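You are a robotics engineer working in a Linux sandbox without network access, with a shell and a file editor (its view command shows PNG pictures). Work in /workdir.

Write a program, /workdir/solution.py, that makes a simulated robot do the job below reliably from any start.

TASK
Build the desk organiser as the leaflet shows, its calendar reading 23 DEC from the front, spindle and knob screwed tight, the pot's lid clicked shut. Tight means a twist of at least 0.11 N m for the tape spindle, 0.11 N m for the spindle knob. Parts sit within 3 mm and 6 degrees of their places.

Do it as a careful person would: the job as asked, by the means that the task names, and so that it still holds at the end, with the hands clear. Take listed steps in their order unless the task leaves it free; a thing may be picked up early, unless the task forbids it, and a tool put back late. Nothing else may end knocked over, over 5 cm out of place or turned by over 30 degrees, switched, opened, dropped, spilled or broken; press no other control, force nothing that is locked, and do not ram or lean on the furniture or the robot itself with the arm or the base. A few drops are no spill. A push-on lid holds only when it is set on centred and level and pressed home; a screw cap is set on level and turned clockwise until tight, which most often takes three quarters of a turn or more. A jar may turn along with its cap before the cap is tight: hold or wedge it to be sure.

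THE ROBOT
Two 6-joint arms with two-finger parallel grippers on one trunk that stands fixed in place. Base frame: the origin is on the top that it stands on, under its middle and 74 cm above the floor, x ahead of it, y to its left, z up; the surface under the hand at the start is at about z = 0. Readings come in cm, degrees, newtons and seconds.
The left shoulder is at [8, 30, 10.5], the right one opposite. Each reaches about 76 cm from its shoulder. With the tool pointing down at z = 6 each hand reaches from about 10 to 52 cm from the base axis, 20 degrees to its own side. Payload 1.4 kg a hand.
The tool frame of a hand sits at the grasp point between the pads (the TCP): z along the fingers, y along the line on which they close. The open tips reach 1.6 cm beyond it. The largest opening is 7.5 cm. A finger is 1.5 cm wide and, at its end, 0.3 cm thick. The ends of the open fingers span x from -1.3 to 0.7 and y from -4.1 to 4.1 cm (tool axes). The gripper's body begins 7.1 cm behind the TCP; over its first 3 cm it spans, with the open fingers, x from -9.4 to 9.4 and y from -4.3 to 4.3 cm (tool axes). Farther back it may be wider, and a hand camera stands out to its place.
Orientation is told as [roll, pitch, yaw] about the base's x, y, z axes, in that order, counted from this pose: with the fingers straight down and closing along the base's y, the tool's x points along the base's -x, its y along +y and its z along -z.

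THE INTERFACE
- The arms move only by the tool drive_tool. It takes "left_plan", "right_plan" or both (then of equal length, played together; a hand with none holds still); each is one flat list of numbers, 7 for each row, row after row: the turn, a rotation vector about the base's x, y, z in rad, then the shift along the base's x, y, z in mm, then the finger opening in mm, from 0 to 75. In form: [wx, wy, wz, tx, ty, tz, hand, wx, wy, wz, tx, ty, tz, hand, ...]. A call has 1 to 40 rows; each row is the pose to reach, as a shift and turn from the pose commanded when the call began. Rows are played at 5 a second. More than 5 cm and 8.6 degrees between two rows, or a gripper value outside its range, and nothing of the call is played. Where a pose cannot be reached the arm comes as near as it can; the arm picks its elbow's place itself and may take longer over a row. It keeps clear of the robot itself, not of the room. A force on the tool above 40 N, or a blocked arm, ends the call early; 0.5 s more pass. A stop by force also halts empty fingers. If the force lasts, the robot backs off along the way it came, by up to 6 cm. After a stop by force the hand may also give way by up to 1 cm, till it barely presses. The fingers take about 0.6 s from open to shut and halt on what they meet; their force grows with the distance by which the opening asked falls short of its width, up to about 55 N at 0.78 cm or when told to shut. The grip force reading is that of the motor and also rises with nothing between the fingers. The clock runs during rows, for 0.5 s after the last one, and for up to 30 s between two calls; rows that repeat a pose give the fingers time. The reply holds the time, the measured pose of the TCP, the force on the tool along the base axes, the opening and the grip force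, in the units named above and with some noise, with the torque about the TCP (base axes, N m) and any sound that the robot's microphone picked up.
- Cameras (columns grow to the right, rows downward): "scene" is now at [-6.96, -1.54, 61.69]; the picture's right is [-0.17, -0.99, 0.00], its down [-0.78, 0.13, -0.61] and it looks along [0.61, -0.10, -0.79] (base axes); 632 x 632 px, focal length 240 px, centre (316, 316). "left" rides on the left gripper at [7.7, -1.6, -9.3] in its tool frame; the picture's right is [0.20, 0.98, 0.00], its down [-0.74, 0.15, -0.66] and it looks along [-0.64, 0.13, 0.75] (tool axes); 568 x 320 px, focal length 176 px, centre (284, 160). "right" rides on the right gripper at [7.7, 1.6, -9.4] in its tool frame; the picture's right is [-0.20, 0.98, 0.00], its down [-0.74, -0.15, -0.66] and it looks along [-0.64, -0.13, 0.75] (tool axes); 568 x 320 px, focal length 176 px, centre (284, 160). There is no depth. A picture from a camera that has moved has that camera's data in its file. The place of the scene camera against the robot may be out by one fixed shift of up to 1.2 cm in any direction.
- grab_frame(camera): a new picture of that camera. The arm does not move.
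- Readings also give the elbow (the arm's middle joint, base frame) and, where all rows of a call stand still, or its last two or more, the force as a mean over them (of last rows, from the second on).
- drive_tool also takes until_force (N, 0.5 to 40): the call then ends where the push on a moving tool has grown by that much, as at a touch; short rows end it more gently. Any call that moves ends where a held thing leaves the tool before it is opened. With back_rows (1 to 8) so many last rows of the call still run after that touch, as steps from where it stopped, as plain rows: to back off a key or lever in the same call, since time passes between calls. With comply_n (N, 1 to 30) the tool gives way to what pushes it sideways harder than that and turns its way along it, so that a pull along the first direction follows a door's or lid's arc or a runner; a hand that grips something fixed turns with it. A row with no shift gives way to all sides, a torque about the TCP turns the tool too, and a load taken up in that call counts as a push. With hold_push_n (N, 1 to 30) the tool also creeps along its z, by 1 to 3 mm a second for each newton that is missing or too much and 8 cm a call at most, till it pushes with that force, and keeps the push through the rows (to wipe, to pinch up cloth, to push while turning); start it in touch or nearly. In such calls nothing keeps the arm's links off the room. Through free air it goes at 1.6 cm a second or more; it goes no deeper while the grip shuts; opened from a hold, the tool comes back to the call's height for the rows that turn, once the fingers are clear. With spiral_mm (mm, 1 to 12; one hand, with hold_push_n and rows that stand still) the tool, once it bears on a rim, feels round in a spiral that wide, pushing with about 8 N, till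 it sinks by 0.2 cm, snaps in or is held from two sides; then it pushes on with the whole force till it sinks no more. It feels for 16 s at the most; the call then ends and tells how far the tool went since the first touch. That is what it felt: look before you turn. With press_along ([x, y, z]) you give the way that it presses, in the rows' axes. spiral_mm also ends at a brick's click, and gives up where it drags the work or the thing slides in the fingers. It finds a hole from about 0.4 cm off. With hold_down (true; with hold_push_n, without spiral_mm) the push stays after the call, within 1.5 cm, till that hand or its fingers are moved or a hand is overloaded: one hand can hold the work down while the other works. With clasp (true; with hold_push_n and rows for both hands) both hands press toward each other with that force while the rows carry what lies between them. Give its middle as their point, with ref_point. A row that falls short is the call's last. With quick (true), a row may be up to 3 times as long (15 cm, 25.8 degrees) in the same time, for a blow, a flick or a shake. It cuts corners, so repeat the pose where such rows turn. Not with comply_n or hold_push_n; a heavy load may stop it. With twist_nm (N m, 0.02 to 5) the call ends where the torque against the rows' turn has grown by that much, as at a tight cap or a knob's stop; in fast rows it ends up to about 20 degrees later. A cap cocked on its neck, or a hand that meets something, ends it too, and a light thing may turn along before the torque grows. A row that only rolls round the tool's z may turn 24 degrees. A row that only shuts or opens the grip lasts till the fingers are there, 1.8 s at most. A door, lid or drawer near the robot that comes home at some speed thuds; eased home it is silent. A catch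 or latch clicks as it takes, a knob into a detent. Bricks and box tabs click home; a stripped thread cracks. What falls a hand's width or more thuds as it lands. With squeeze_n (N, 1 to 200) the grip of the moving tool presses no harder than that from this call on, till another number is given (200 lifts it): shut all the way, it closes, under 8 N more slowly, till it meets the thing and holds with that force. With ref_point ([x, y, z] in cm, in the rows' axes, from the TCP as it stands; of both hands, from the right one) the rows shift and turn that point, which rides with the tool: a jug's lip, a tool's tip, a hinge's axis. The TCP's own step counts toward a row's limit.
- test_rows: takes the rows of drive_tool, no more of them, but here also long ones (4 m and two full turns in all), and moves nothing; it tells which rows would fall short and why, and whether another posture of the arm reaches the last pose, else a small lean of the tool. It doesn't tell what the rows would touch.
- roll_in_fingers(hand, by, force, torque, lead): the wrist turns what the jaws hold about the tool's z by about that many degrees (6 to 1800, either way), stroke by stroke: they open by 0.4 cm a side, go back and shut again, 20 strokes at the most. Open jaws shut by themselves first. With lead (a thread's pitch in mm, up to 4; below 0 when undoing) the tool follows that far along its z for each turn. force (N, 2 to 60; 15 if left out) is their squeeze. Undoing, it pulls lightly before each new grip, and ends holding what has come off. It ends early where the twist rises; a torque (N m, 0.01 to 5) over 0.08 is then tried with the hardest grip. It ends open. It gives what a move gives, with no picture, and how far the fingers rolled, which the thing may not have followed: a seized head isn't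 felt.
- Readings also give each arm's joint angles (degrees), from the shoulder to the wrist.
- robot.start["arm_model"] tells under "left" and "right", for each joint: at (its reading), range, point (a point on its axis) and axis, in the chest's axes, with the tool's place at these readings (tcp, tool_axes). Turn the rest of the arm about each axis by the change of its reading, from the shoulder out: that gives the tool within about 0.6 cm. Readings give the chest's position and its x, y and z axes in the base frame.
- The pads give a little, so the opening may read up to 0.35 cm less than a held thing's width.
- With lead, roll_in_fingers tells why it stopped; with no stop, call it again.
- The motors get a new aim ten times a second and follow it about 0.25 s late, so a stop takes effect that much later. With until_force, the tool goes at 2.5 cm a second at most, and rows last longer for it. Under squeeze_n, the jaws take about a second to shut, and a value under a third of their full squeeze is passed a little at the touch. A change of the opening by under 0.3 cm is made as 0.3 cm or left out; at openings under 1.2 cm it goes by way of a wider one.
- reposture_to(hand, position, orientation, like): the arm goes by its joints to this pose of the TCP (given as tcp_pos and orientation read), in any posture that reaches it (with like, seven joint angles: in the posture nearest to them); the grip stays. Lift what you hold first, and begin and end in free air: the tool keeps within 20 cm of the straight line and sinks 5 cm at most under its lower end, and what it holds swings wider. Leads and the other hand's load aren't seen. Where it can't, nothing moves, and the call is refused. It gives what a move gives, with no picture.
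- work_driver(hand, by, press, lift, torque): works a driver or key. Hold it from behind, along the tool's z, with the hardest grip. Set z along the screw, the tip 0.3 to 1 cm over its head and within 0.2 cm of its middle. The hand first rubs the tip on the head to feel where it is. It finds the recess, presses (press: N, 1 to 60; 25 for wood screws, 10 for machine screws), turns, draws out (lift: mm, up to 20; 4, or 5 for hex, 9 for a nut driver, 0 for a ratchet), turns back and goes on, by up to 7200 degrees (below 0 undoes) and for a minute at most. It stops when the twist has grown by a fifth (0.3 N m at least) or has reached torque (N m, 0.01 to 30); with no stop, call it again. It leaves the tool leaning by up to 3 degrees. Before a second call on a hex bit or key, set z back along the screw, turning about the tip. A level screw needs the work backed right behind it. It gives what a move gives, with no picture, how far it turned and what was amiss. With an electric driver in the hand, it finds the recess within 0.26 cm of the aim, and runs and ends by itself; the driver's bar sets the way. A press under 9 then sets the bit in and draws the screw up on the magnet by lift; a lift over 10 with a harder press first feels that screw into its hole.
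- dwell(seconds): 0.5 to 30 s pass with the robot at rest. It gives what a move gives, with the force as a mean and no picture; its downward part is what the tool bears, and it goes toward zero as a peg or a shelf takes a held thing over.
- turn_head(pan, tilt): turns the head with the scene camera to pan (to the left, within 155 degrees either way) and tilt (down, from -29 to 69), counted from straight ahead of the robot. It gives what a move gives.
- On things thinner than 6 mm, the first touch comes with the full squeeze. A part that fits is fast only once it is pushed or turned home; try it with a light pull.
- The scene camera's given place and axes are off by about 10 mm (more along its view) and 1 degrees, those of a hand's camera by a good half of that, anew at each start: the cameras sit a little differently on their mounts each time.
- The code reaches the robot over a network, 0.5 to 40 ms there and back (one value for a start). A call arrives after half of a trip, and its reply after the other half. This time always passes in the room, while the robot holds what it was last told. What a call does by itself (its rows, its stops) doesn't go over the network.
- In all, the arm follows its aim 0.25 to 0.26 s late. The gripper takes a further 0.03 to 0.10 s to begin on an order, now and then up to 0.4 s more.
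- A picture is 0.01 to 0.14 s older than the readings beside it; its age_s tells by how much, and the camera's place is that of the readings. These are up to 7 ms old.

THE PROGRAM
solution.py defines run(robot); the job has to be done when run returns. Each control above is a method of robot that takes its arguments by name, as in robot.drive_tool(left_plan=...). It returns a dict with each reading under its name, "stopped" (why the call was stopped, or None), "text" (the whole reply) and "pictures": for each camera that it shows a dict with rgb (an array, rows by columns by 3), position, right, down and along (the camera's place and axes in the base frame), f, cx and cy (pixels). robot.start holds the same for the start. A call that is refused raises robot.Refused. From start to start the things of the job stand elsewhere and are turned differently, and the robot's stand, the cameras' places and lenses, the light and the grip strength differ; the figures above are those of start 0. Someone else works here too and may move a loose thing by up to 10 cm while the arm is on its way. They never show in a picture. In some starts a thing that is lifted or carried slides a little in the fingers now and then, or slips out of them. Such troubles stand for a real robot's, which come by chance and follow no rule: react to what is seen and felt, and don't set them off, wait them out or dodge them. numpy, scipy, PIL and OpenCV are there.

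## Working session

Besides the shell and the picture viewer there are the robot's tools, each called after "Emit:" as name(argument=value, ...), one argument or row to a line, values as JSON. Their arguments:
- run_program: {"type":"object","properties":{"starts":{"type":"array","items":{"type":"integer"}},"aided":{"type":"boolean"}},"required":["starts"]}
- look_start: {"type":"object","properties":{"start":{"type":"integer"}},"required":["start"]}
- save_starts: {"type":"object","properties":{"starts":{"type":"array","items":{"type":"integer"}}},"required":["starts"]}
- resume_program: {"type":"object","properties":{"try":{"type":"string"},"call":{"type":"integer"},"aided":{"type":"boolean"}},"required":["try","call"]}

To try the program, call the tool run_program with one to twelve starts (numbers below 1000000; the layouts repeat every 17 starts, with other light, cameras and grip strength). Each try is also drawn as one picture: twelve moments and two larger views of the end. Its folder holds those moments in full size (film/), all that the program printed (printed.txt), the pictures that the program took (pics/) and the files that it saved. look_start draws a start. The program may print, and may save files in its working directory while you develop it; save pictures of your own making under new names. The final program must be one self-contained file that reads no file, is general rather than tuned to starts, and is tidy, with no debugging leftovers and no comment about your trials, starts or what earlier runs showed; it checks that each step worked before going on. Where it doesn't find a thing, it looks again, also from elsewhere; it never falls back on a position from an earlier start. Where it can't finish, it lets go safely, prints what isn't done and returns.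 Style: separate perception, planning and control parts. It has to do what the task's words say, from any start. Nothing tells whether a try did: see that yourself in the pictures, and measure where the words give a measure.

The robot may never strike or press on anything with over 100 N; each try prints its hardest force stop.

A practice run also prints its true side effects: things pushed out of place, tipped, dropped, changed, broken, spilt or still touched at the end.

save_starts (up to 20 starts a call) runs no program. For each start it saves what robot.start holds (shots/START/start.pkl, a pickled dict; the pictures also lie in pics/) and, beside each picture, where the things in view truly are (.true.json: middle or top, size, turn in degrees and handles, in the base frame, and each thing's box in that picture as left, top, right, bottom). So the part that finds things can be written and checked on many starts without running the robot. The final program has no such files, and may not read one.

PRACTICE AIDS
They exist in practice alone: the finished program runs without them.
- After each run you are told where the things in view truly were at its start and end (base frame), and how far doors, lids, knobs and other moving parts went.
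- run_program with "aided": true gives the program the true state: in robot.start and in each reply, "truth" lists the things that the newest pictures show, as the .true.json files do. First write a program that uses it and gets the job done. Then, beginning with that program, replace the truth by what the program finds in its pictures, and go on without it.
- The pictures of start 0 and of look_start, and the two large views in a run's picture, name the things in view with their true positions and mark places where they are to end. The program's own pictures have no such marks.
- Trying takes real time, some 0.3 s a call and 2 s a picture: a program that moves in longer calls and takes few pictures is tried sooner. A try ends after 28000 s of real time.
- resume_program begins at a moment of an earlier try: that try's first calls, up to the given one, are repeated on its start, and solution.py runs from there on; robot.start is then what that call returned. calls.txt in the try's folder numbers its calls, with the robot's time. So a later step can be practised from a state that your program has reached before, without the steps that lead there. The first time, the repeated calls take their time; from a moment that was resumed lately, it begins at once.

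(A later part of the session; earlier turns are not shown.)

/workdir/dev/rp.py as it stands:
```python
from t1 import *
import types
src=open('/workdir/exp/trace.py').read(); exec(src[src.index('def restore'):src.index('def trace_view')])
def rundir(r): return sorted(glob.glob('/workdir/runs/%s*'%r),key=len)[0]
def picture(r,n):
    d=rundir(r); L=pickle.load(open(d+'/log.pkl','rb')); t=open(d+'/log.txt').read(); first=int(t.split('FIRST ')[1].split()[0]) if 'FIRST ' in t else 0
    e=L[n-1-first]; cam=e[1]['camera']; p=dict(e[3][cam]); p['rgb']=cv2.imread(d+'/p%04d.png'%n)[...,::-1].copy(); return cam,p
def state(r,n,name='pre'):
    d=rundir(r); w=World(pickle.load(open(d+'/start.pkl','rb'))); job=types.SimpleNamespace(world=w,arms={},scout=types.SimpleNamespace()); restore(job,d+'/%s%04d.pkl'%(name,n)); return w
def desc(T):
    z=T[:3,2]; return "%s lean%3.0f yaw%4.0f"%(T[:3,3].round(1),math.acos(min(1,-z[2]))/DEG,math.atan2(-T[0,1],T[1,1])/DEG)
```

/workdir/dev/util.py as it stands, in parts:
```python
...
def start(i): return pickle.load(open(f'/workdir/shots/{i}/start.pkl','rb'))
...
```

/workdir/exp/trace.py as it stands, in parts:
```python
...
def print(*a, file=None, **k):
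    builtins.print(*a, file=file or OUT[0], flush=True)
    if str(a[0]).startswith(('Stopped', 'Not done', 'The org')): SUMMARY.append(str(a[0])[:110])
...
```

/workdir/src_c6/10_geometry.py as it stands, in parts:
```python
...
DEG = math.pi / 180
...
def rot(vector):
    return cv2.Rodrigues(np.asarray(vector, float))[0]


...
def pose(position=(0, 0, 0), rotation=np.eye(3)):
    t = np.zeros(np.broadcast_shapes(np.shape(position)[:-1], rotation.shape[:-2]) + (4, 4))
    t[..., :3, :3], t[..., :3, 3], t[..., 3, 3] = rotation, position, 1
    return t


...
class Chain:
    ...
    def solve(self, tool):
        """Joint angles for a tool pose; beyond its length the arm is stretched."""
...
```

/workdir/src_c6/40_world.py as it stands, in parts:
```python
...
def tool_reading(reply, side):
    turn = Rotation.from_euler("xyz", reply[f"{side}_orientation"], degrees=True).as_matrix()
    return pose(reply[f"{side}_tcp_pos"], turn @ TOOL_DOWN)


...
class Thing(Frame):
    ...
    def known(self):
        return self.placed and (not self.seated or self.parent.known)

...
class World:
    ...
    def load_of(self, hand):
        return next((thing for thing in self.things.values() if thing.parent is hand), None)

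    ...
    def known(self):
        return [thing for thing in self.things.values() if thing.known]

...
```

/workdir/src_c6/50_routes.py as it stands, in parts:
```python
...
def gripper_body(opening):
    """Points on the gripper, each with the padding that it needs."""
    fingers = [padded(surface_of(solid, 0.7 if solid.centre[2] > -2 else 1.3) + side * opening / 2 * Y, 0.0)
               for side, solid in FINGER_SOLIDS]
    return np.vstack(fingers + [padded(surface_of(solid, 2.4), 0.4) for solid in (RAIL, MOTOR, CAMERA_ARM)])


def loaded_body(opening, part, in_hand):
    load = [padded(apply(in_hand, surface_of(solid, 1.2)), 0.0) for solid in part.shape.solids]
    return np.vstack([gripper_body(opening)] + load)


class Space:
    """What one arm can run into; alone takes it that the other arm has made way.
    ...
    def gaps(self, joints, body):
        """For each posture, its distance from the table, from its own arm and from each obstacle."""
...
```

View /workdir/v/a.png

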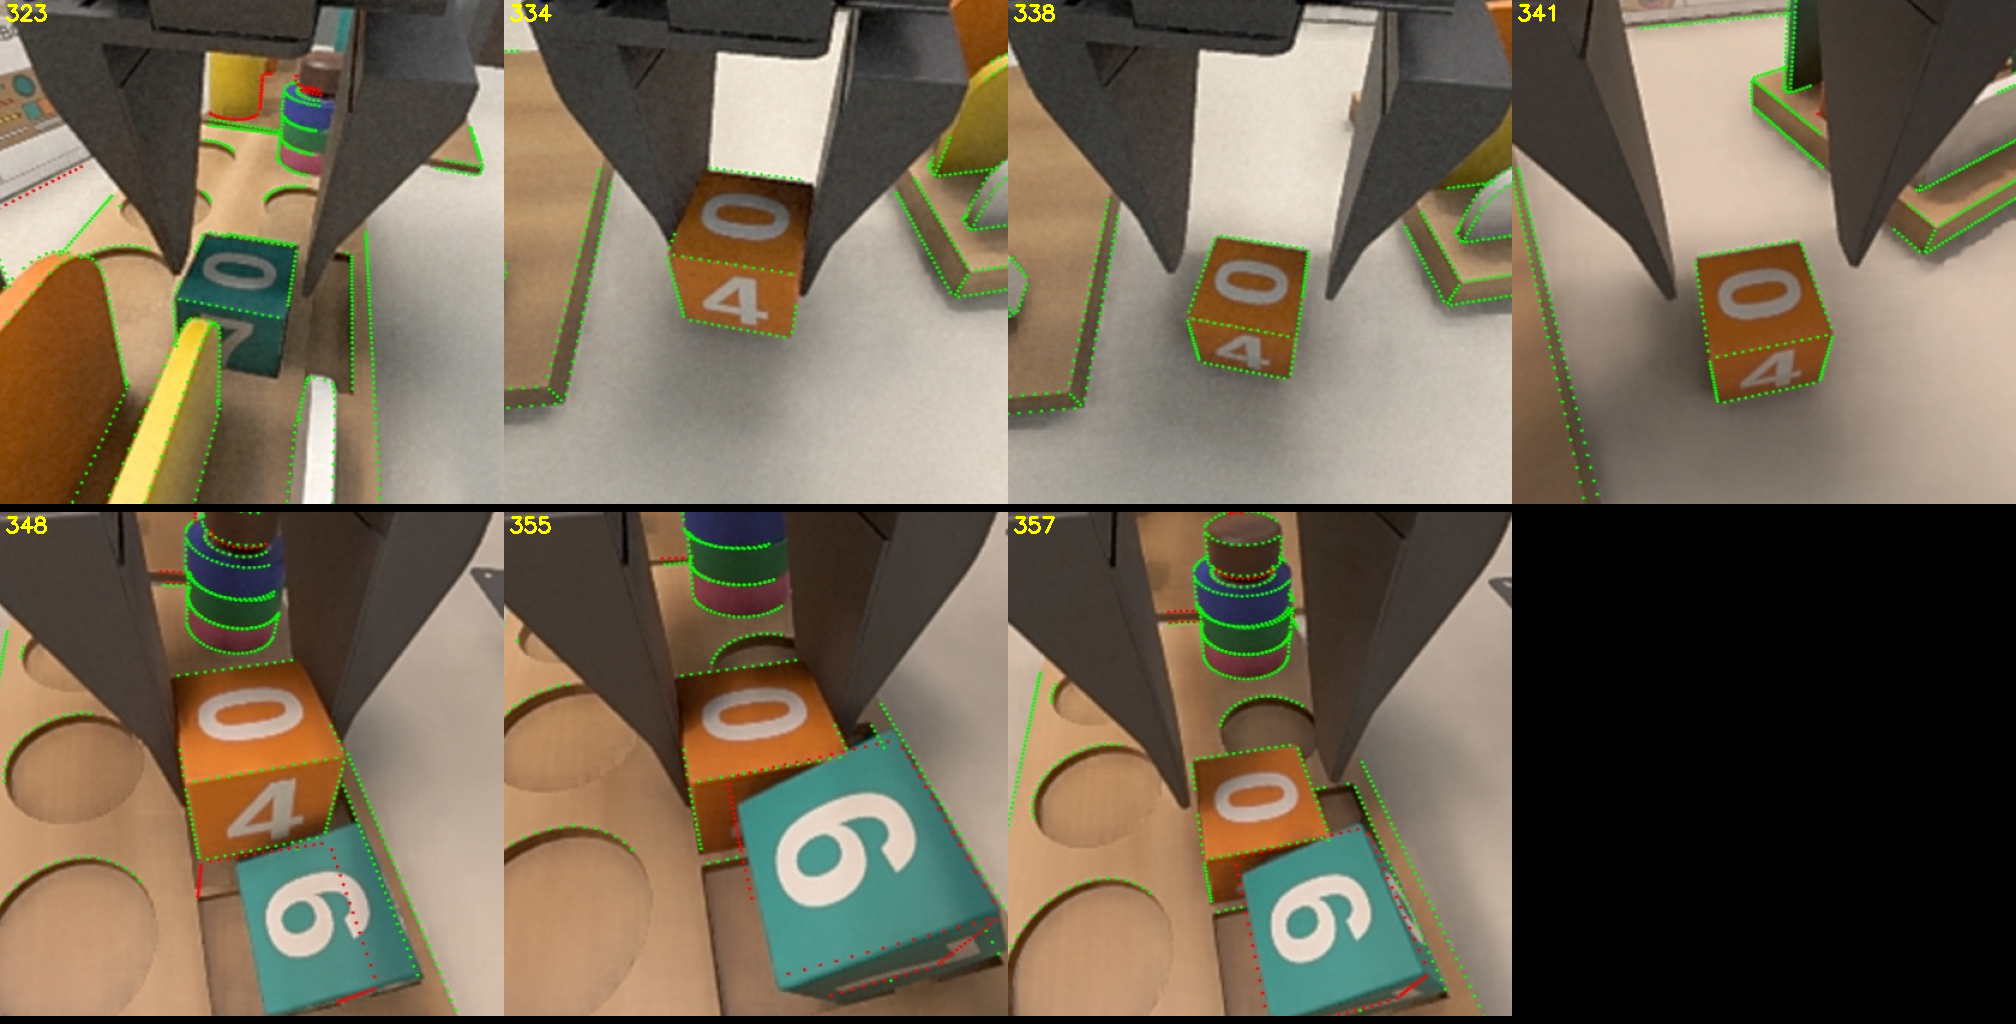

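```bash
cd /workdir/dev; cat cc.py; export OMP_NUM_THREADS=1; python3 cc.py 020_start39 322 348 | cut -c1-200
```

```text
import sys,pickle,glob,numpy as np
# cc.py RUN from to : the calls with readings
d=sorted(glob.glob('/workdir/runs/%s*'%sys.argv[1]),key=len)[0]; L=pickle.load(open(d+'/log.pkl','rb'))
t=open(d+'/log.txt').read(); first=int(t.split('FIRST ')[1].split()[0]) if 'FIRST ' in t else 0
for n in range(int(sys.argv[2]),min(int(sys.argv[3]),len(L)+first)+1):
    name,kw,r,_=L[n-1-first]
    if name!='drive_tool': print(n,name,kw); continue
    s='left' if 'left_plan' in kw else 'right'; p=np.array(kw[s+'_plan']).reshape(-1,7)
    keys = ('clock', 'left', 'right', 'chest', 'head pan', 'stops so far')
    extra = [l for l in r['text'].split('\n') if l.strip() and not l.startswith(keys)]
    print(n,s[0],len(p),p[-1,3:].round(0),'tcp',r[s+'_tcp_pos'],'F',r[s+'_wrist_force'],'op',r[s+'_opening'],'q',np.round(r[s+'_joint angles'][:6],0),r['stopped'] or '',' '.join(extra)[:200])
322 l 9 [ 2.  5. 24. 40.] tcp [29.52, -12.33, 7.16] F [-0.4, -0.3, -1.1] op 4.02 q [61. 58.  0. 30. 83. 84.]  
323 grab_frame {'camera': 'left'}
324 l 7 [-40.  -0.  15.  40.] tcp [25.86, -12.12, 8.16] F [1.5, -2.8, 0.2] op 4.02 q [66. 54.  0. 35. 86. 84.]  
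325 l 26 [ 41. 323.  -6.  50.] tcp [29.75, 19.9, 8.07] F [0.2, -0.3, 1.2] op 5.02 q [ 20.  10.   0. 105.  69.  90.]  
326 grab_frame {'camera': 'left'}
327 l 3 [ 1.  0. -3. 50.] tcp [29.86, 19.86, 7.66] F [-0.5, -1.1, 1.2] op 5.02 q [ 20.  10.   0. 105.  68.  90.]  
328 l 7 [ -1.   0. -35.  50.] tcp [29.76, 20.0, 4.25] F [0.2, -0.3, 0.3] op 5.02 q [ 19.  12.   0. 111.  60.  90.]  
329 l 2 [-0. -3. -1. 50.] tcp [29.67, 19.74, 3.97] F [0.7, 0.2, 0.7] op 5.02 q [ 20.  12.   0. 111.  60.  90.]  
330 l 2 [ 1.  2.  3. 50.] tcp [29.72, 19.87, 4.02] F [1.2, 0.0, -1.1] op 5.02 q [ 20.  12.   0. 111.  60.  90.]  
331 l 1 [0. 0. 0. 0.] tcp [29.79, 19.89, 4.09] F [2.8, -1.5, -0.1] op 3.52 q [ 20.  12.   0. 111.  60.  90.]  
332 l 6 [ 1. -0. 25.  0.] tcp [29.85, 19.85, 6.36] F [-0.4, 0.1, -1.2] op 3.52 q [ 20.  11.   0. 108.  65.  90.]  
333 l 14 [ -77. -124.  -21.    0.] tcp [22.36, 7.43, 4.82] F [0.4, -0.9, 0.0] op 3.52 q [ 49.  14.   0. 107.  62.  90.]  
334 grab_frame {'camera': 'left'}
335 l 5 [ -2.   0. -18.   0.] tcp [22.11, 7.49, 3.03] F [0.0, -0.8, 0.6] op 3.52 q [ 49.  15.   0. 110.  58.  90.]  
336 l 4 [ 2.  1. -5.  0.] tcp [22.17, 7.58, 2.58] F [0.5, -2.3, 1.6] op 3.52 q [ 49.  16.   0. 111.  57.  90.]  
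337 l 8 [ 1. -0. 40. 50.] tcp [22.19, 7.64, 5.98] F [-0.7, -0.4, -1.3] op 5.02 q [ 49.  13.   0. 106.  64.  90.]  
338 grab_frame {'camera': 'left'}
339 l 22 [ 31. 355. 106.  75.] tcp [25.39, 43.1, 16.92] F [2.0, 0.6, 0.9] op 7.5 q [-33.  -2.   0.  96.  81.  92.]  
340 r 36 [ 148.  651. -111.   50.] tcp [21.44, 7.55, 6.5] F [0.9, 0.1, 0.4] op 5.03 q [61. 31.  0. 79. 68. 89.]  
341 grab_frame {'camera': 'right'}
342 r 7 [ -2.   2. -38.  50.] tcp [21.13, 7.8, 2.78] F [-0.1, -0.9, -0.4] op 5.03 q [62. 32.  0. 86. 60. 90.]  
343 r 2 [ 3. -1.  1. 50.] tcp [21.18, 7.59, 2.6] F [-1.8, -2.6, -0.7] op 5.03 q [62. 32.  0. 86. 60. 89.]  
344 r 2 [ 2.  1.  4. 50.] tcp [21.43, 7.64, 2.74] F [-1.8, -1.1, -0.7] op 5.03 q [62. 32.  0. 86. 60. 90.]  
345 r 1 [0. 0. 0. 0.] tcp [21.33, 7.73, 2.76] F [-4.3, -8.1, 0.2] op 3.52 q [62. 32.  0. 85. 60. 90.]  
346 r 6 [ 0.  0. 25.  0.] tcp [21.39, 7.76, 4.99] F [3.3, 5.8, -0.5] op 3.52 q [62. 32.  0. 81. 65. 90.]  
347 r 24 [  80. -255.   16.    0.] tcp [29.6, -17.69, 7.06] F [0.6, 0.2, 0.2] op 3.52 q [ 14.   1.   0. 118.  65.  83.]  
348 grab_frame {'camera': 'right'}
```

```bash
cd /workdir/dev; export OMP_NUM_THREADS=1; cat > pg.py <<'E'
from rp import *
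# pg.py RUN snapcall drivecall... : clearances along the rows of calls (commands, as if followed without lag)
def rows_of(run,n):
    L=pickle.load(open(rundir(run)+'/log.pkl','rb')); name,kw,r,_=L[n-1]; s='left' if 'left_plan' in kw else 'right'; return s,np.array(kw[s+'_plan']).reshape(-1,7),r
def origin(run,n,s,w):
    L=pickle.load(open(rundir(run)+'/log.pkl','rb')); T=tool_reading(w.start,s)
    for name,kw,r,_ in L[:n-1]:
        if s+'_plan' in kw:
            p=np.array(kw[s+'_plan']).reshape(-1,7)[-1]; T=pose(T[:3,3]+p[3:6]/10,rot(p[:3])@T[:3,:3])
            if r['stopped'] or 'out of reach' in r['text']: T=tool_reading(r,s)
    return T
if __name__=='__main__':
  run=sys.argv[1]; k=int(sys.argv[2]); w=state(run,k,'snap' if os.path.exists(rundir(run)+'/snap%04d.pkl'%k) else 'pre'); w.start=pickle.load(open(rundir(run)+'/start.pkl','rb'))
  for n in map(int,sys.argv[3:]):
    s,p,r=rows_of(run,n); T=origin(run,n,s,w); h=w.hands[s]; S=Space(w,s,None,True)
    names=['table','own','post']+[t.name for t in w.known() if t.parent is not h for _ in t.shape.solids]
    J=np.vstack([h.chain.solve(T)]+[h.chain.solve(pose(T[:3,3]+q[3:6]/10,rot(q[:3])@T[:3,:3])) for q in p]+[h.chain.solve(tool_reading(r,s))])
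    if n==k+1: J=np.vstack([h.joints,J])
    load=w.load_of(h); g=S.gaps(J,loaded_body(h.opening,load,load.local) if load else gripper_body(r[s+'_opening']))
    print(n,' '.join('%s%.1f'%(names[i][:9]+':' if j==0 or names[i]!=names[g[j-1].argmin()] else '',g[j,i]) for j,i in enumerate(g.argmin(1))))
    if len(p)<10: print((J/DEG).round(1))
E
sed -i '1a import os' pg.py; python3 pg.py 020_start39 323 324 325
```

```text
324 teal cube:0.1 0.1 0.2 0.4 0.7 1.1 1.4 1.5 1.5 1.1
[[-60.6  58.6  28.3  83.7   6.6  21.9]
 [-60.6  56.4  32.6  81.6   6.3  21.4]
 [-61.6  56.8  31.5  83.    6.3  23.5]
 [-62.4  56.3  32.1  83.5   6.3  25.8]
 [-63.5  55.4  32.9  84.1   6.2  28.9]
 [-64.7  54.4  33.9  84.8   6.2  32.6]
 [-65.6  53.7  34.6  85.3   6.2  35.2]
 [-66.3  53.2  35.1  85.7   6.1  37.2]
 [-66.3  53.2  35.1  85.7   6.1  37.2]
 [-65.8  53.8  34.9  85.7   6.3  37.6]]
325 teal cube:1.6 1.6 white div:2.6 post:3.2 3.2 orange di:3.0 post:3.2 3.2 3.2 3.2 3.2 3.2 3.2 3.2 3.2 3.2 3.2 3.2 3.2 3.2 3.2 3.2 3.2 orange cu:2.4 1.7 1.2 1.2 1.4
```

```bash
cd /workdir; L=runs/020_start37/log.txt; n=$(grep -n "MOVE.*orange cup" $L | head -1 | cut -d: -f1); sed -n "$n,\$p" $L | grep -v settle | cut -c1-170 | head -40; echo; L=runs/020_start58/log.txt; n=$(grep -n "MOVE.*orange divider" $L | tail -1 | cut -d: -f1); sed -n "$n,\$p" $L | grep -v settle | cut -c1-170 | head -34
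```

```text
MOVE call 478 cpu 56 orange cup right [ 26.8 -67.5   6. ] lean0 yaw-160 -> [ 33.4 -22.2   7.2] lean0 yaw-63 seat
  look 481 right 
  pick orange cup seen True [-0.02 -0.05 -0.06] [-0.05 -0.14 -0.  ]
  gripped 4.6 4.8
  grasped None
  merits [0.5  0.43 0.38 0.33 0.19 0.27 0.25 0.23]
  look 490 right orange cup:illegible
  held True True [-0.07 -0.02  0.04 -0.02  0.05 -0.  ] [0.56 0.04 3.28]
  lead [1. 0. 0.]
  look 492 right 
  held True True [  -0.07   -0.02    0.05 -179.97    0.      0.1 ] [0.37 0.04 1.65]
  SETBACK a place is out of reach
  SETBACK there is no way to take the orange cup to its place
  SETBACK there is no way to take the orange cup to its place
  SETBACK there is no way to take the orange cup to its place
  SETBACK there is no way to take the orange cup to its place
  SETBACK there is no way to take the orange cup to its place
  SETBACK there is no way to take the orange cup to its place
  SETBACK there is no way to take the orange cup to its place
  SETBACK there is no way to take the orange cup to its place
  SETBACK there is no way to take the orange cup to its place
  SETBACK there is no way to take the orange cup to its place
  SETBACK there is no way to take the orange cup to its place
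Stopped: the orange cup could not be fitted: there is no way to take the orange cup to its place.
   > 493 drive_tool {'until_force': 12} t 1150.5 F [-1.7, -0.2, -0.3] grip 4.6 21.2 STOP ["stopped in row 7 (right hand): the force on the tool changed by as much as was 
  look 495 right 
  released True [0.31 0.2  0.28] 171.48
Not done: orange cup, yellow cup.
calls 496 cpu 64.004457433 {'drive_tool': 1905, 'grab_frame': 140}

MOVE call 322 cpu 36 orange divider left [27.7 -5.6 11.5] lean14 yaw-96 -> [27.6 -5.8  7.3] lean8 yaw-96 seat
  merits [0.   0.43]
  look 324 scene 
  scene True True [ 0.16 -0.03  0.45 -0.11 -0.5   0.42] [ 0.01 -0.08  3.65]
  look 325 left 
  held True True [ 0.17 -0.04  0.41 -0.01 -0.68  0.53] [0.21 0.08 3.63]
  lead [-1.  0.  0.]
  look 327 scene 
  scene True True [ 0.18 -0.03  0.44 -0.03 -0.42  0.55] [0.22 0.06 2.23]
  look 328 left 
  held True True [ 0.18 -0.04  0.37 -0.01 -0.51  0.6 ] [0.4  0.26 2.18]
  probe 0.89 [ 0.15 -0.07  0.59]
  slid [-0.25 -0.05  0.66]
  probe 0.3 [-0.12 -0.11 -0.11]
  look 336 scene 
  scene True True [ 0.17 -0.04  0.38 -0.01 -0.51  0.59] [-0.09 -0.08 -0.08]
  look 337 left 
  held True True [ 0.18 -0.04  0.36 -0.   -0.46  0.58] [ 0.1   0.02 -0.14]
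  down True [ 0.1   0.02 -0.16]
  look 339 left 
  released True [-0.    0.01  0.  ] 0.16
  SETBACK there is no way to take the yellow divider to its place
  SETBACK there is no way to take the yellow divider to its place
  SETBACK there is no way to take the yellow divider to its place
  SETBACK there is no way to take the yellow divider to its place
  SETBACK there is no way to take the yellow divider to its place
  SETBACK there is no way to take the yellow divider to its place
  SETBACK there is no way to take the yellow divider to its place
  SETBACK there is no way to take the yellow divider to its place
  SETBACK there is no way to take the yellow divider to its place
  SETBACK there is no way to take the yellow divider to its place
calls 339 cpu 38.980489936999994 {'drive_tool': 1380, 'grab_frame': 121}
```

```bash
cd /workdir; wc -l src/*.py; cat src/00_head.py src/10_geometry.py
```

```text
    11 src/00_head.py
   159 src/10_geometry.py
   109 src/20_shapes.py
    45 src/24_gripper.py
   182 src/25_kit.py
   255 src/30_vision.py
   178 src/35_belief.py
   472 src/40_world.py
   181 src/50_routes.py
   187 src/55_moves.py
   147 src/60_arm.py
   420 src/70_job.py
  2346 total
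import collections
import functools
import itertools
import math

import cv2
import numpy as np
from scipy import ndimage
from scipy.sparse.csgraph import dijkstra
from scipy.spatial import ConvexHull
from scipy.spatial.transform import Rotation
# ---------------------------------------------------------------------------
# Geometry (cm and radians; poses are 4 x 4 matrices)
# ---------------------------------------------------------------------------

DEG = math.pi / 180
X, Y, Z = np.eye(3)
TOOL_DOWN = np.diag([-1.0, 1.0, -1.0])


def unit(v):
    v = np.asarray(v, float)
    return v / np.maximum(np.linalg.norm(v, axis=-1, keepdims=True), 1e-12)


def norm(v):
    return float(np.linalg.norm(v))


def rot(vector):
    return cv2.Rodrigues(np.asarray(vector, float))[0]


def rotvec(matrix):
    return Rotation.from_matrix(matrix[:3, :3]).as_rotvec()


def rot_about(axis, angle):
    i, j = (axis + 1) % 3, (axis + 2) % 3
    r = np.zeros(np.shape(angle) + (3, 3))
    r[..., axis, axis] = 1
    r[..., i, i] = r[..., j, j] = np.cos(angle)
    r[..., j, i] = np.sin(angle)
    r[..., i, j] = -r[..., j, i]
    return r


rot_x, rot_y, rot_z = (functools.partial(rot_about, axis) for axis in range(3))


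def rot_between(a, b):
    """The shortest turn that takes direction a to direction b."""
    axis = np.cross(unit(a), unit(b))
    return rot(unit(axis) * math.atan2(norm(axis), unit(a) @ unit(b)))


def pose(position=(0, 0, 0), rotation=np.eye(3)):
    t = np.zeros(np.broadcast_shapes(np.shape(position)[:-1], rotation.shape[:-2]) + (4, 4))
    t[..., :3, :3], t[..., :3, 3], t[..., 3, 3] = rotation, position, 1
    return t


def inverse(t):
    return pose(-t[:3, :3].T @ t[:3, 3], t[:3, :3].T)


def apply(t, points):
    return np.asarray(points, float) @ t[:3, :3].T + t[:3, 3]


def apply_each(poses, points):
    return points @ poses[:, :3, :3].swapaxes(1, 2) + poses[:, None, :3, 3]


def shifted(t, shift):
    return pose(t[..., :3, 3] + shift, t[..., :3, :3])


def turned(t, rotation, about):
    """Pose t turned about a point."""
    return pose(about + rotation @ (t[:3, 3] - about), rotation @ t[:3, :3])


def nudged(t, step):
    """Pose t moved by a shift and a turn, both in its own axes."""
    return t @ pose(step[:3], rot(step[3:]))


def difference(a, b):
    """The step that nudges pose a into pose b."""
    d = inverse(a) @ b
    return np.r_[d[:3, 3], rotvec(d)]


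def adjoint(t):
    """Carries a nudge of pose t over to the axes that t is given in."""
    r = t[:3, :3]
    return np.block([[r, np.cross(np.eye(3), t[:3, 3]) @ r], [0 * r, r]])


def between(a, b, share):
    return nudged(a, share * difference(a, b))


def yaw_of(t):
    return math.atan2(t[1, 0], t[0, 0])


def wrap(angle, period=2 * math.pi):
    return (angle + period / 2) % period - period / 2


def angle_between(a, b):
    return math.acos(float(np.clip(unit(a) @ unit(b), -1, 1)))


def hand_pose(position, yaw=0.0, lean=0.0):
    """A tool pose; lean swings the fingers from straight down toward the heading."""
    return pose(position, rot_z(yaw) @ rot_y(-lean) @ TOOL_DOWN)


class Chain:
    """Kinematics of one arm: turret, shoulder, elbow, wrist pitch, wrist yaw and roll."""

    SHOULDER = np.array([2.0, 0.0, 10.49])
    UPPER, FORE, WRIST = 26.4, 25.22, 7.4
    TOOL = np.array([4.4, 0.0, 16.634])
    BEND = 13.77 * DEG
    LOW = np.array([-120, -60, 32, -87, -70, -117]) * DEG
    HIGH = np.array([120, 100, 160, 87.5, 70, 117]) * DEG

    def __init__(self, foot):
        self.foot = np.array([foot[0], foot[1], 0.0])

    def frames(self, joints):
        """Points on the six joint axes, the axes, and the tool pose."""
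        q = np.moveaxis(joints, -1, 0)
        turret = rot_z(q[0])
        shoulder = self.foot + turret @ self.SHOULDER
        elbow = shoulder + turret @ rot_y(q[1]) @ Z * self.UPPER
        wrist = elbow + turret @ rot_y(q[1] + q[2] - self.BEND) @ Z * self.FORE
        pitched = turret @ rot_y(q[1] + q[2] + q[3])
        centre = wrist + pitched @ Z * self.WRIST
        rotation = pitched @ rot_x(q[4]) @ rot_z(q[5])
        side = turret @ Y
        points = np.stack([self.foot + 0 * side, shoulder, elbow, wrist, centre, centre], -2)
        axes = np.stack([turret @ Z, side, side, side, pitched @ X, rotation @ Z], -2)
        return points, axes, pose(centre + rotation @ self.TOOL, rotation)

    def forward(self, joints):
        return self.frames(joints)[2]

    def solve(self, tool):
        """Joint angles for a tool pose; beyond its length the arm is stretched."""
        x, y, z = np.moveaxis(tool[..., :3, 3] - tool[..., :3, :3] @ self.TOOL - self.foot, -1, 0)
        turret = np.arctan2(y, x)
        r = rot_z(-turret) @ tool[..., :3, :3]
        pitch = np.arctan2(r[..., 0, 2], r[..., 2, 2]) % (2 * math.pi)
        out = np.hypot(x, y) - self.SHOULDER[0] - self.WRIST * np.sin(pitch)
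        up = z - self.SHOULDER[2] - self.WRIST * np.cos(pitch)
        cosine = (out ** 2 + up ** 2 - self.UPPER ** 2 - self.FORE ** 2) / (2 * self.UPPER * self.FORE)
        bend = np.arccos(np.clip(cosine, -1, 1))
        shoulder = np.arctan2(out, up) - np.arctan2(self.FORE * np.sin(bend), self.UPPER + self.FORE * np.cos(bend))
        elbow = bend + self.BEND
        return np.stack([turret, shoulder, elbow, pitch - shoulder - elbow,
                         -np.arcsin(np.clip(r[..., 1, 2], -1, 1)), np.arctan2(r[..., 1, 0], r[..., 1, 1])], -1)

    def margin(self, joints):
        """How far the nearest joint is from its end; below zero when out of reach."""
        return np.minimum(joints - self.LOW, self.HIGH - joints).min(-1)
```

```bash
cd /workdir; cat src/70_job.py
```

```text
# ---------------------------------------------------------------------------
# Control: looking round, and handling the parts
# ---------------------------------------------------------------------------

SCREW_SQUEEZE, RUN_DOWN_TWIST, PROOF_TWIST = 32, 0.15, 0.19
MOST_STROKES = 30


class Scout:
    """Takes the pictures. One arm works at a time, while the other waits aside."""

    def __init__(self, robot, world, arms):
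        self.robot, self.world, self.arms = robot, world, arms
        self.busy = None

    def use(self, side):
        if self.busy not in (None, side):
            self.arms[self.busy].park()
        self.busy = side
        return self.arms.get(side)

    def take(self, camera, things=None):
        return self.world.see(camera, self.robot.grab_frame(camera=camera)["pictures"][camera], things)

    def look(self, camera):
        view = self.take(camera)
        if self.world.missing():
            self.world.search(view)
        trace_view(self.world, view)
        return view

    def overlook(self):
        self.use(None)
        self.world.search(self.look("scene"))

    def begin(self):
        """Gets the arms out of the way and takes stock of the table."""
        for side, arm in self.arms.items():
            arm.move(hand_pose(np.r_[arm.hand.pose[:2, 3], 15], 0, 6 * DEG))
            arm.park()
            self.take(side)
        self.overlook()

    def visit(self, thing, target, earlier):
        """Looks at a point from close by, and from elsewhere than before."""
        side, joints = plan_view(self.world, thing, target, earlier, self.busy)
        trace("view", thing.name, target, side)
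        thing.searched += 3.0 * (np.linalg.norm(self.world.ground - target, axis=1) < 6)
        if side is None:
            earlier.append(target)
            return
        self.use(side).travel(joints, WIDEST)
        self.look(side)
        earlier.append(self.world.cameras[side].pose[:3, 3])

    def watch(self, side, part):
        """Looks how the held part sits in the fingers. A divider shows the hand's camera little but its edge."""
        part.loosen(part.play(inverse(part.local), 0.05, 0.01, 0.3, 1.0))
        if part.kind.slots:
            view = self.take("scene", [self.world.base, part])
            trace_view(self.world, view)
            trace("scene", part.seen == self.world.looks, self.world.base.seen == self.world.looks, difference(part.held, part.local) / [1, 1, 1, DEG, DEG, DEG], seat_error(self.world, part)[0])
        self.look(side)
        trace("held", part.seen == self.world.looks, self.world.base.seen == self.world.looks, difference(part.held, part.local) / [1, 1, 1, DEG, DEG, DEG], seat_error(self.world, part)[0])

    def examine(self, part):
        """Measures a part anew, from several sides."""
        part.unsettle()
        earlier = []
        while part.known and len(earlier) < 3:
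            self.visit(part, part.pose[:3, 3], earlier)
        self.locate(part)

    def locate(self, part):
        """Looks round until the things have been made out, this part above all."""
        world, earlier = self.world, collections.defaultdict(list)
        for _ in range(24):
            thing, target = next_sight(world, part, self.busy)
            if thing is None:
                return
            self.visit(thing, target, earlier[thing])
            if len(earlier[thing]) % 3 == 0:
                thing.doubted()
                if not thing.known:
                    self.overlook()
        if not (world.base.known and part.known and part.sure and part.legible):
            raise Setback(f"the {part.name if world.base.known else 'base'} was not found")


class Seating:
    """Brings a held part down into its seat by feel. It goes in by one corner, which is slid to the
    well's wall before the rest is let down. Where it meets a rim, it is rubbed into the opening."""

    def __init__(self, scout, part, move, tipping, direction):
        self.scout, self.world, self.arm = scout, scout.world, scout.arms[move.side]
        self.part, self.spin, self.bite = part, move.spin, tipping.bite
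        self.toward = np.r_[direction, 0.0]
        self.inset = -self.toward * np.r_[tipping.inset, 0]
        self.tilt = rot(np.cross(Z, self.toward * np.r_[tipping.lean, 0] * DEG))
        corners = apply(self.spin, part.shape.corners)
        self.corner = corners[(corners @ self.tilt[2]).argmin()]

    def place(self, height, shift=0 * Z, tilt=UPRIGHT):
        """The part's pose with its leading corner at a height over the seat."""
        return seat_pose(self.world, self.part) @ shifted(turned(self.spin, tilt, self.corner), shift + height * Z)

    def over_opening(self, height):
        along = self.tilt @ Z * [1, 1, 0] * max(height - self.part.kind.entry - 0.5, 0)
        return self.place(height, self.inset + along, self.tilt)

    def tool(self, place):
        return place @ inverse(self.part.local)

    def merit(self, space):
        """How much room the joints and the gripper have on the way in; zero where there is too little."""
        entry, hand = self.part.kind.entry, self.arm.hand
        places = [self.over_opening(entry + 2.0), self.over_opening(entry + 0.2), self.place(entry + 0.2, 0 * Z, self.tilt)]
        joints = hand.joints_for(self.tool(np.array(places)))
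        gaps = space.gaps(joints, loaded_body(hand.opening, self.part, self.part.local)).min(0)
        margin = hand.chain.margin(joints).min()
        if margin < DEG or gaps.min() < 0.05:
            return 0.0
        return min(margin / (6 * DEG), 1) * np.minimum(gaps + 0.3, 1).prod()

    def height(self):
        """How far the part's lowest point has yet to go."""
        local = inverse(seat_pose(self.world, self.part)) @ self.part.pose
        return apply(local, self.part.shape.corners)[:, 2].min() - self.corner[2]

    def lower(self, place, aim, enough, speed, sweep):
        """Lowers the part through the poses that place gives for its heights; tells whether it got far enough."""
        axes = self.world.base.pose[:3, :3]
        self.arm.glide(self.tool(place(aim)), speed)
        trace("probe", enough, np.r_[seat_error(self.world, self.part)[0][:2], self.height()])
        for side in (1, -1):
            if self.height() > enough:
                lightly = self.tool(place(max(aim, self.height() - 0.25)))
                self.arm.rub(lightly, sweep * axes[:, 1], side * 0.2 * axes[:, 0])
                self.arm.glide(self.tool(place(aim)), speed)
                trace("rubbed", np.r_[seat_error(self.world, self.part)[0][:2], self.height()])
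        return self.height() <= enough

    def attempt(self, push):
        """One try from above; push is how far the corner is aimed beyond the wall."""
        arm, part, entry, proud = self.arm, self.part, self.part.kind.entry, self.part.kind.proud
        trace("lead", self.toward)
        arm.move(self.tool(self.over_opening(entry + 0.5)), 0.8)
        self.scout.watch(arm.side, part)
        arm.settle(self.tool(self.over_opening(entry + 0.4)), 0.07, apply(part.local, self.corner[2] * Z), 0.3)
        depth, enough = max(entry - 0.6, proud - 0.15), max(entry - 0.55 * self.bite, proud + 0.2)
        down = self.lower(self.over_opening, depth, enough, 0.15, 0.35)
        if down and self.toward.any():
            arm.glide(self.tool(self.place(depth, push * self.toward, self.tilt)), 0.2)
            arm.glide(self.tool(self.place(depth, push * self.toward)), 0.15)
            trace("slid", np.r_[seat_error(self.world, self.part)[0][:2], self.height()])
        home = proud + np.clip(entry - proud - 0.3, 0.25, 0.35)
        if down and (depth > proud or self.toward.any()):
            down = self.lower(self.place, proud - 0.15, home - 0.05, 0.3, 0.25)
        arm.hand.strain()
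        self.scout.watch(arm.side, part)
        trace("down", down, np.r_[seat_error(self.world, self.part)[0][:2], self.height()])
        if down and seat_error(self.world, part)[0][2] < home + 0.03:
            return True
        part.loosen(part.play(inverse(part.local), 0.12, 0.01, 0.3, 1.5))
        arm.move(shifted(arm.hand.pose, (entry + 0.3 - self.height()) * Z), 0.5)
        return False


class Fitter:
    """Picks parts up, puts them down and fastens them, and checks each of these steps."""

    def __init__(self, world, scout):
        self.world, self.scout = world, scout

    def grip(self, part, move):
        arm, planned = self.scout.use(move.side), part.pose
        tool = planned @ move.grasp
        lift = way_out_length(part, planned, tool) * way_out(tool)
        arm.travel(arm.hand.joints_for(shifted(tool, lift)), move.opening)
        scene = {thing: thing.pose[:3, 3] for thing in self.world.known()}
        self.scout.look(arm.side)
        shift = difference(planned, part.pose)
        trace("pick", part.name, "seen", part.seen == self.world.looks, shift[:3], shift[3:] / DEG)
        if norm(shift[3:]) > 15 * DEG or any(not t.known or norm(t.pose[:3, 3] - at) > 1.2 for t, at in scene.items()):
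            raise Setback("something has moved")
        if part.seen != self.world.looks:
            part.sure = False
            raise Setback(f"the {part.name} was not made out")
        tool = part.pose @ move.grasp
        arm.settle(shifted(tool, lift), 0.3)
        arm.move(shifted(tool, 0.1 * Z), 1.0)
        arm.settle(tool, 0.15)
        arm.grip(part.kind.squeeze)
        trace("gripped", arm.hand.opening, move.width)
        if not -0.5 < arm.hand.opening - move.width < 0.3:
            arm.withdraw(part, move.opening)
            part.unsettle()
            raise Setback(f"the fingers missed the {part.name}")
        return arm

    def pick(self, part, move):
        arm = self.grip(part, move)
        self.world.grasped(part, arm.hand, move.grasp)
        trace("grasped", setattr(part, "held", part.local))
        arm.snapped = False
        arm.move(shifted(arm.hand.pose, 2.5 * Z), 0.8)

    def carry(self, part, move, goal):
        """Brings the held part to a pose in the air; the plan must still hold when it is there."""
        arm = self.scout.use(move.side)
        arm.travel(arm.hand.joints_for(goal @ inverse(part.local)))
        scene = {thing: thing.pose[:3, 3] for thing in self.world.known() if thing is not part}
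        self.scout.watch(arm.side, part)
        if self.world.base.misses:
            self.scout.look("scene")
        if self.world.base.misses or any(not thing.known or norm(thing.pose[:3, 3] - at) > 1.2 for thing, at in scene.items()):
            raise Setback("something has moved")
        slide = difference(move.grasp, inverse(part.local))
        if norm(slide[:3]) > 0.45 or norm(slide[3:]) > 6 * DEG:
            raise Setback(f"the {part.name} has slid in the fingers")
        return arm

    def let_go(self, arm, part, opening, seated=False):
        arm.ease()
        if seated:
            self.world.lodge(part)
        else:
            part.detach()
            part.loosen(part.play(np.eye(4), 0.08, 0.08, 1.0, 1.0))
        arm.withdraw(part, opening)
        self.scout.look(arm.side)
        part.sure = part.seen == self.world.looks
        trace("released", part.sure, seat_error(self.world, part)[0], seat_error(self.world, part)[1] / DEG)

    def set_down(self, part, move):
        arm = self.carry(part, move, shifted(move.spot, 2 * Z))
        arm.move(shifted(move.spot, 0.4 * Z) @ inverse(part.local), 0.8)
        arm.glide(shifted(move.spot, -0.1 * Z) @ inverse(part.local), 0.2)
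        self.let_go(arm, part, move.opening)

    def put_back(self, part):
        """Returns a held part to where it was taken; failing that, lowers it where it is."""
        side = next(side for side in SIDES if self.world.hands[side] is part.holder)
        move = Move(side, inverse(part.local), part.held_width, part.held_width + 2 * PICK_GAP, None, part.origin)
        try:
            self.set_down(part, move)
        except Setback:
            if part.holder:
                arm, height = self.scout.arms[side], apply(part.pose, part.shape.corners)[:, 2].min()
                arm.glide(shifted(arm.hand.pose, -height * Z), 0.5, math.pi, until_force=12)
                self.let_go(arm, part, move.opening)

    def seatings(self, part, move):
        """The ways to bring the held part into its seat, the roomiest first."""
        space, tipping = Space(self.world, move.side, part, alone=True), part.kind.tipping
        ways = [Seating(self.scout, part, move, tipping, direction) for direction in tipping.directions]
        merits = np.array([way.merit(space) / (1 + rank / 6) for rank, way in enumerate(ways)])
        trace("merits", merits)
        return [ways[i] for i in np.argsort(-merits)[:3] if merits[i]] or [Seating(self.scout, part, move, LEVEL, (0, 0))]

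    def insert(self, part, move):
        """Sets the held part into its well or on its stud."""
        ways, above = self.seatings(part, move), part.kind.entry + 2.0
        arm = self.carry(part, move, ways[0].over_opening(above))
        for way, push in zip(itertools.cycle(ways), (0.3, 0.4, 0.3, 0.6)):
            if way.attempt(push):
                return arm
        arm.move(way.tool(way.over_opening(above)), 0.8)
        raise Setback(f"the {part.name} did not go in")

    def stroke(self, arm, part, grasp, proof):
        """Turns the gripped part clockwise; tells whether the twist rose, and how far it went."""
        before, path = arm.hand.pose, screw_stroke(self.world, arm.side, part, grasp, -1)
        if proof:
            free = arm.play(path[:13], 3.0, 4 * DEG, twist_nm=PROOF_TWIST)
        else:
            free = arm.play(path, 3.0, 8 * DEG, twist_nm=RUN_DOWN_TWIST)
        angle = -yaw_of(arm.hand.pose @ inverse(before)) % (2 * math.pi)
        angle = angle if angle < 300 * DEG else 0.0
        part.local = shifted(part.local, -PITCH * angle / (2 * math.pi) * Z)
        part.loosen(doubt(0.01, 0.04, 0.1, 0))
        self.world.base.loosen(doubt(0.1, 0, 0, 0.6))
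        trace("turned", angle / DEG, free, arm.hand.joints[5] / DEG)
        return not free

    def run_down(self, arm, part, move):
        """Turns the gripped part down its stud, stroke by stroke, and proves it with a harder twist."""
        grasp, proof = inverse(part.pose) @ arm.hand.pose, False
        self.world.lodge(part)
        for _ in range(MOST_STROKES):
            stiff = self.stroke(arm, part, grasp, proof)
            if proof and stiff:
                part.fastened = True
                return
            grasp, proof, arm.opening = move.grasp, stiff, move.opening
            back = screw_stroke(self.world, arm.side, part, grasp, 1)
            arm.play(back[:14] if proof else back, 4.0, 24 * DEG, pause=True, quick=True)
            arm.relax()
            self.scout.look(arm.side)
            trace("stroke", part.seen == self.world.looks, seat_error(self.world, part)[0], self.world.base.pose[:3, 3], yaw_of(self.world.base.pose) / DEG)
            arm.grip(SCREW_SQUEEZE)
            if abs(arm.hand.opening - move.width) > 0.4:
                part.unsettle()
                raise Setback(f"the {part.name} is not on its stud")

    def screw(self, arm, part, move):
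        arm.ease()
        try:
            self.run_down(arm, part, move)
        finally:
            arm.withdraw(part, move.opening)
            self.scout.look(arm.side)
        trace("screwed", part.seen == self.world.looks, seat_error(self.world, part)[0], seat_error(self.world, part)[1] / DEG)

    def click(self, arm, part, move):
        """Presses the gripped lid down until it is heard to snap home."""
        arm.grip(FIRM)
        for depth in (2.5, 4.0):
            if not arm.snapped:
                arm.press(arm.hand.pose, depth, 32)
        part.fastened = arm.snapped
        self.let_go(arm, part, move.opening, True)

    def advance(self, part):
        """Takes the part one step nearer to being in its seat and fast."""
        world, fasten = self.world, self.screw if part.kind.fastening == "screw" else self.click
        self.scout.locate(part)
        world.review(part)
        if not (part.holder or part.seated) and norm(seat_error(world, part)[0]) < 1.5:
            self.scout.examine(part)
            world.review(part)
        if part.done:
            return
        move = plan_move(world, part)
        if move is None:
            raise Setback(f"there is no way to take the {part.name} to its place")
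        trace_move(self, part, move)
        if part.seated:
            return fasten(self.grip(part, move), part, move)
        if not part.holder:
            self.pick(part, move)
        if move.spot is not None:
            self.set_down(part, move)
        elif part.kind.fastening:
            fasten(self.insert(part, move), part, move)
        else:
            self.let_go(self.insert(part, move), part, move.width + 2 * RELEASE_GAP, True)


# ---------------------------------------------------------------------------
# The job
# ---------------------------------------------------------------------------

ROUNDS_A_PART = 12


class Job:
    def __init__(self, robot):
        self.world = World(robot.start)
        self.arms = {side: Arm(robot, self.world, side) for side in SIDES}
        self.scout = Scout(robot, self.world, self.arms)
        self.fitter = Fitter(self.world, self.scout)
        self.parts = [self.world.things[kind.name] for kind in PARTS]
        self.rounds = collections.Counter()

    def next_part(self):
        """The part in hand, else the first one in the leaflet's order that is not done."""
        return min((part for part in self.parts if not part.done), key=lambda part: not part.holder, default=None)

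    def install(self, part):
        """Works on one part until it has been seen to sit in its place."""
        trouble = None
        while self.rounds[part] < ROUNDS_A_PART:
            self.rounds[part] += 1
            try:
                self.fitter.advance(part)
            except Setback as setback:
                trouble = setback
                trace("SETBACK", setback)
            else:
                if part.done:
                    self.world.review(part)
            if part.done:
                return
        raise Setback(f"the {part.name} could not be fitted" + (f": {trouble}" if trouble else ""))

    def inspect(self):
        """Looks over the organiser once more, and checks each part's seat."""
        earlier = []
        for x in (-10, 0, 10):
            self.scout.visit(self.world.base, apply(self.world.base.pose, (x, 0, 4)), earlier)
        for part in self.parts:
            if part.known:
                self.world.review(part)
                trace("final", part.name, part.seen > self.world.looks - 3, seat_error(self.world, part)[0], seat_error(self.world, part)[1] / DEG)

    def assemble(self):
        while self.next_part():
            self.install(self.next_part())
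            if not self.next_part():
                self.inspect()

    def finish(self):
        """Empties the hands and takes them away."""
        for part in self.parts:
            if part.holder:
                self.fitter.put_back(part)
        self.scout.use(None)


def run(robot):
    job = Job(robot)
    for stage in ((job.scout.begin, job.assemble), (job.finish,)):
        try:
            for step in stage:
                step()
        except (Setback, robot.Refused) as trouble:
            print(f"Stopped: {trouble}.")
    undone = [part.name for part in job.parts if not part.done]
    print(f"Not done: {', '.join(undone)}." if undone else "The organiser is built.")
```

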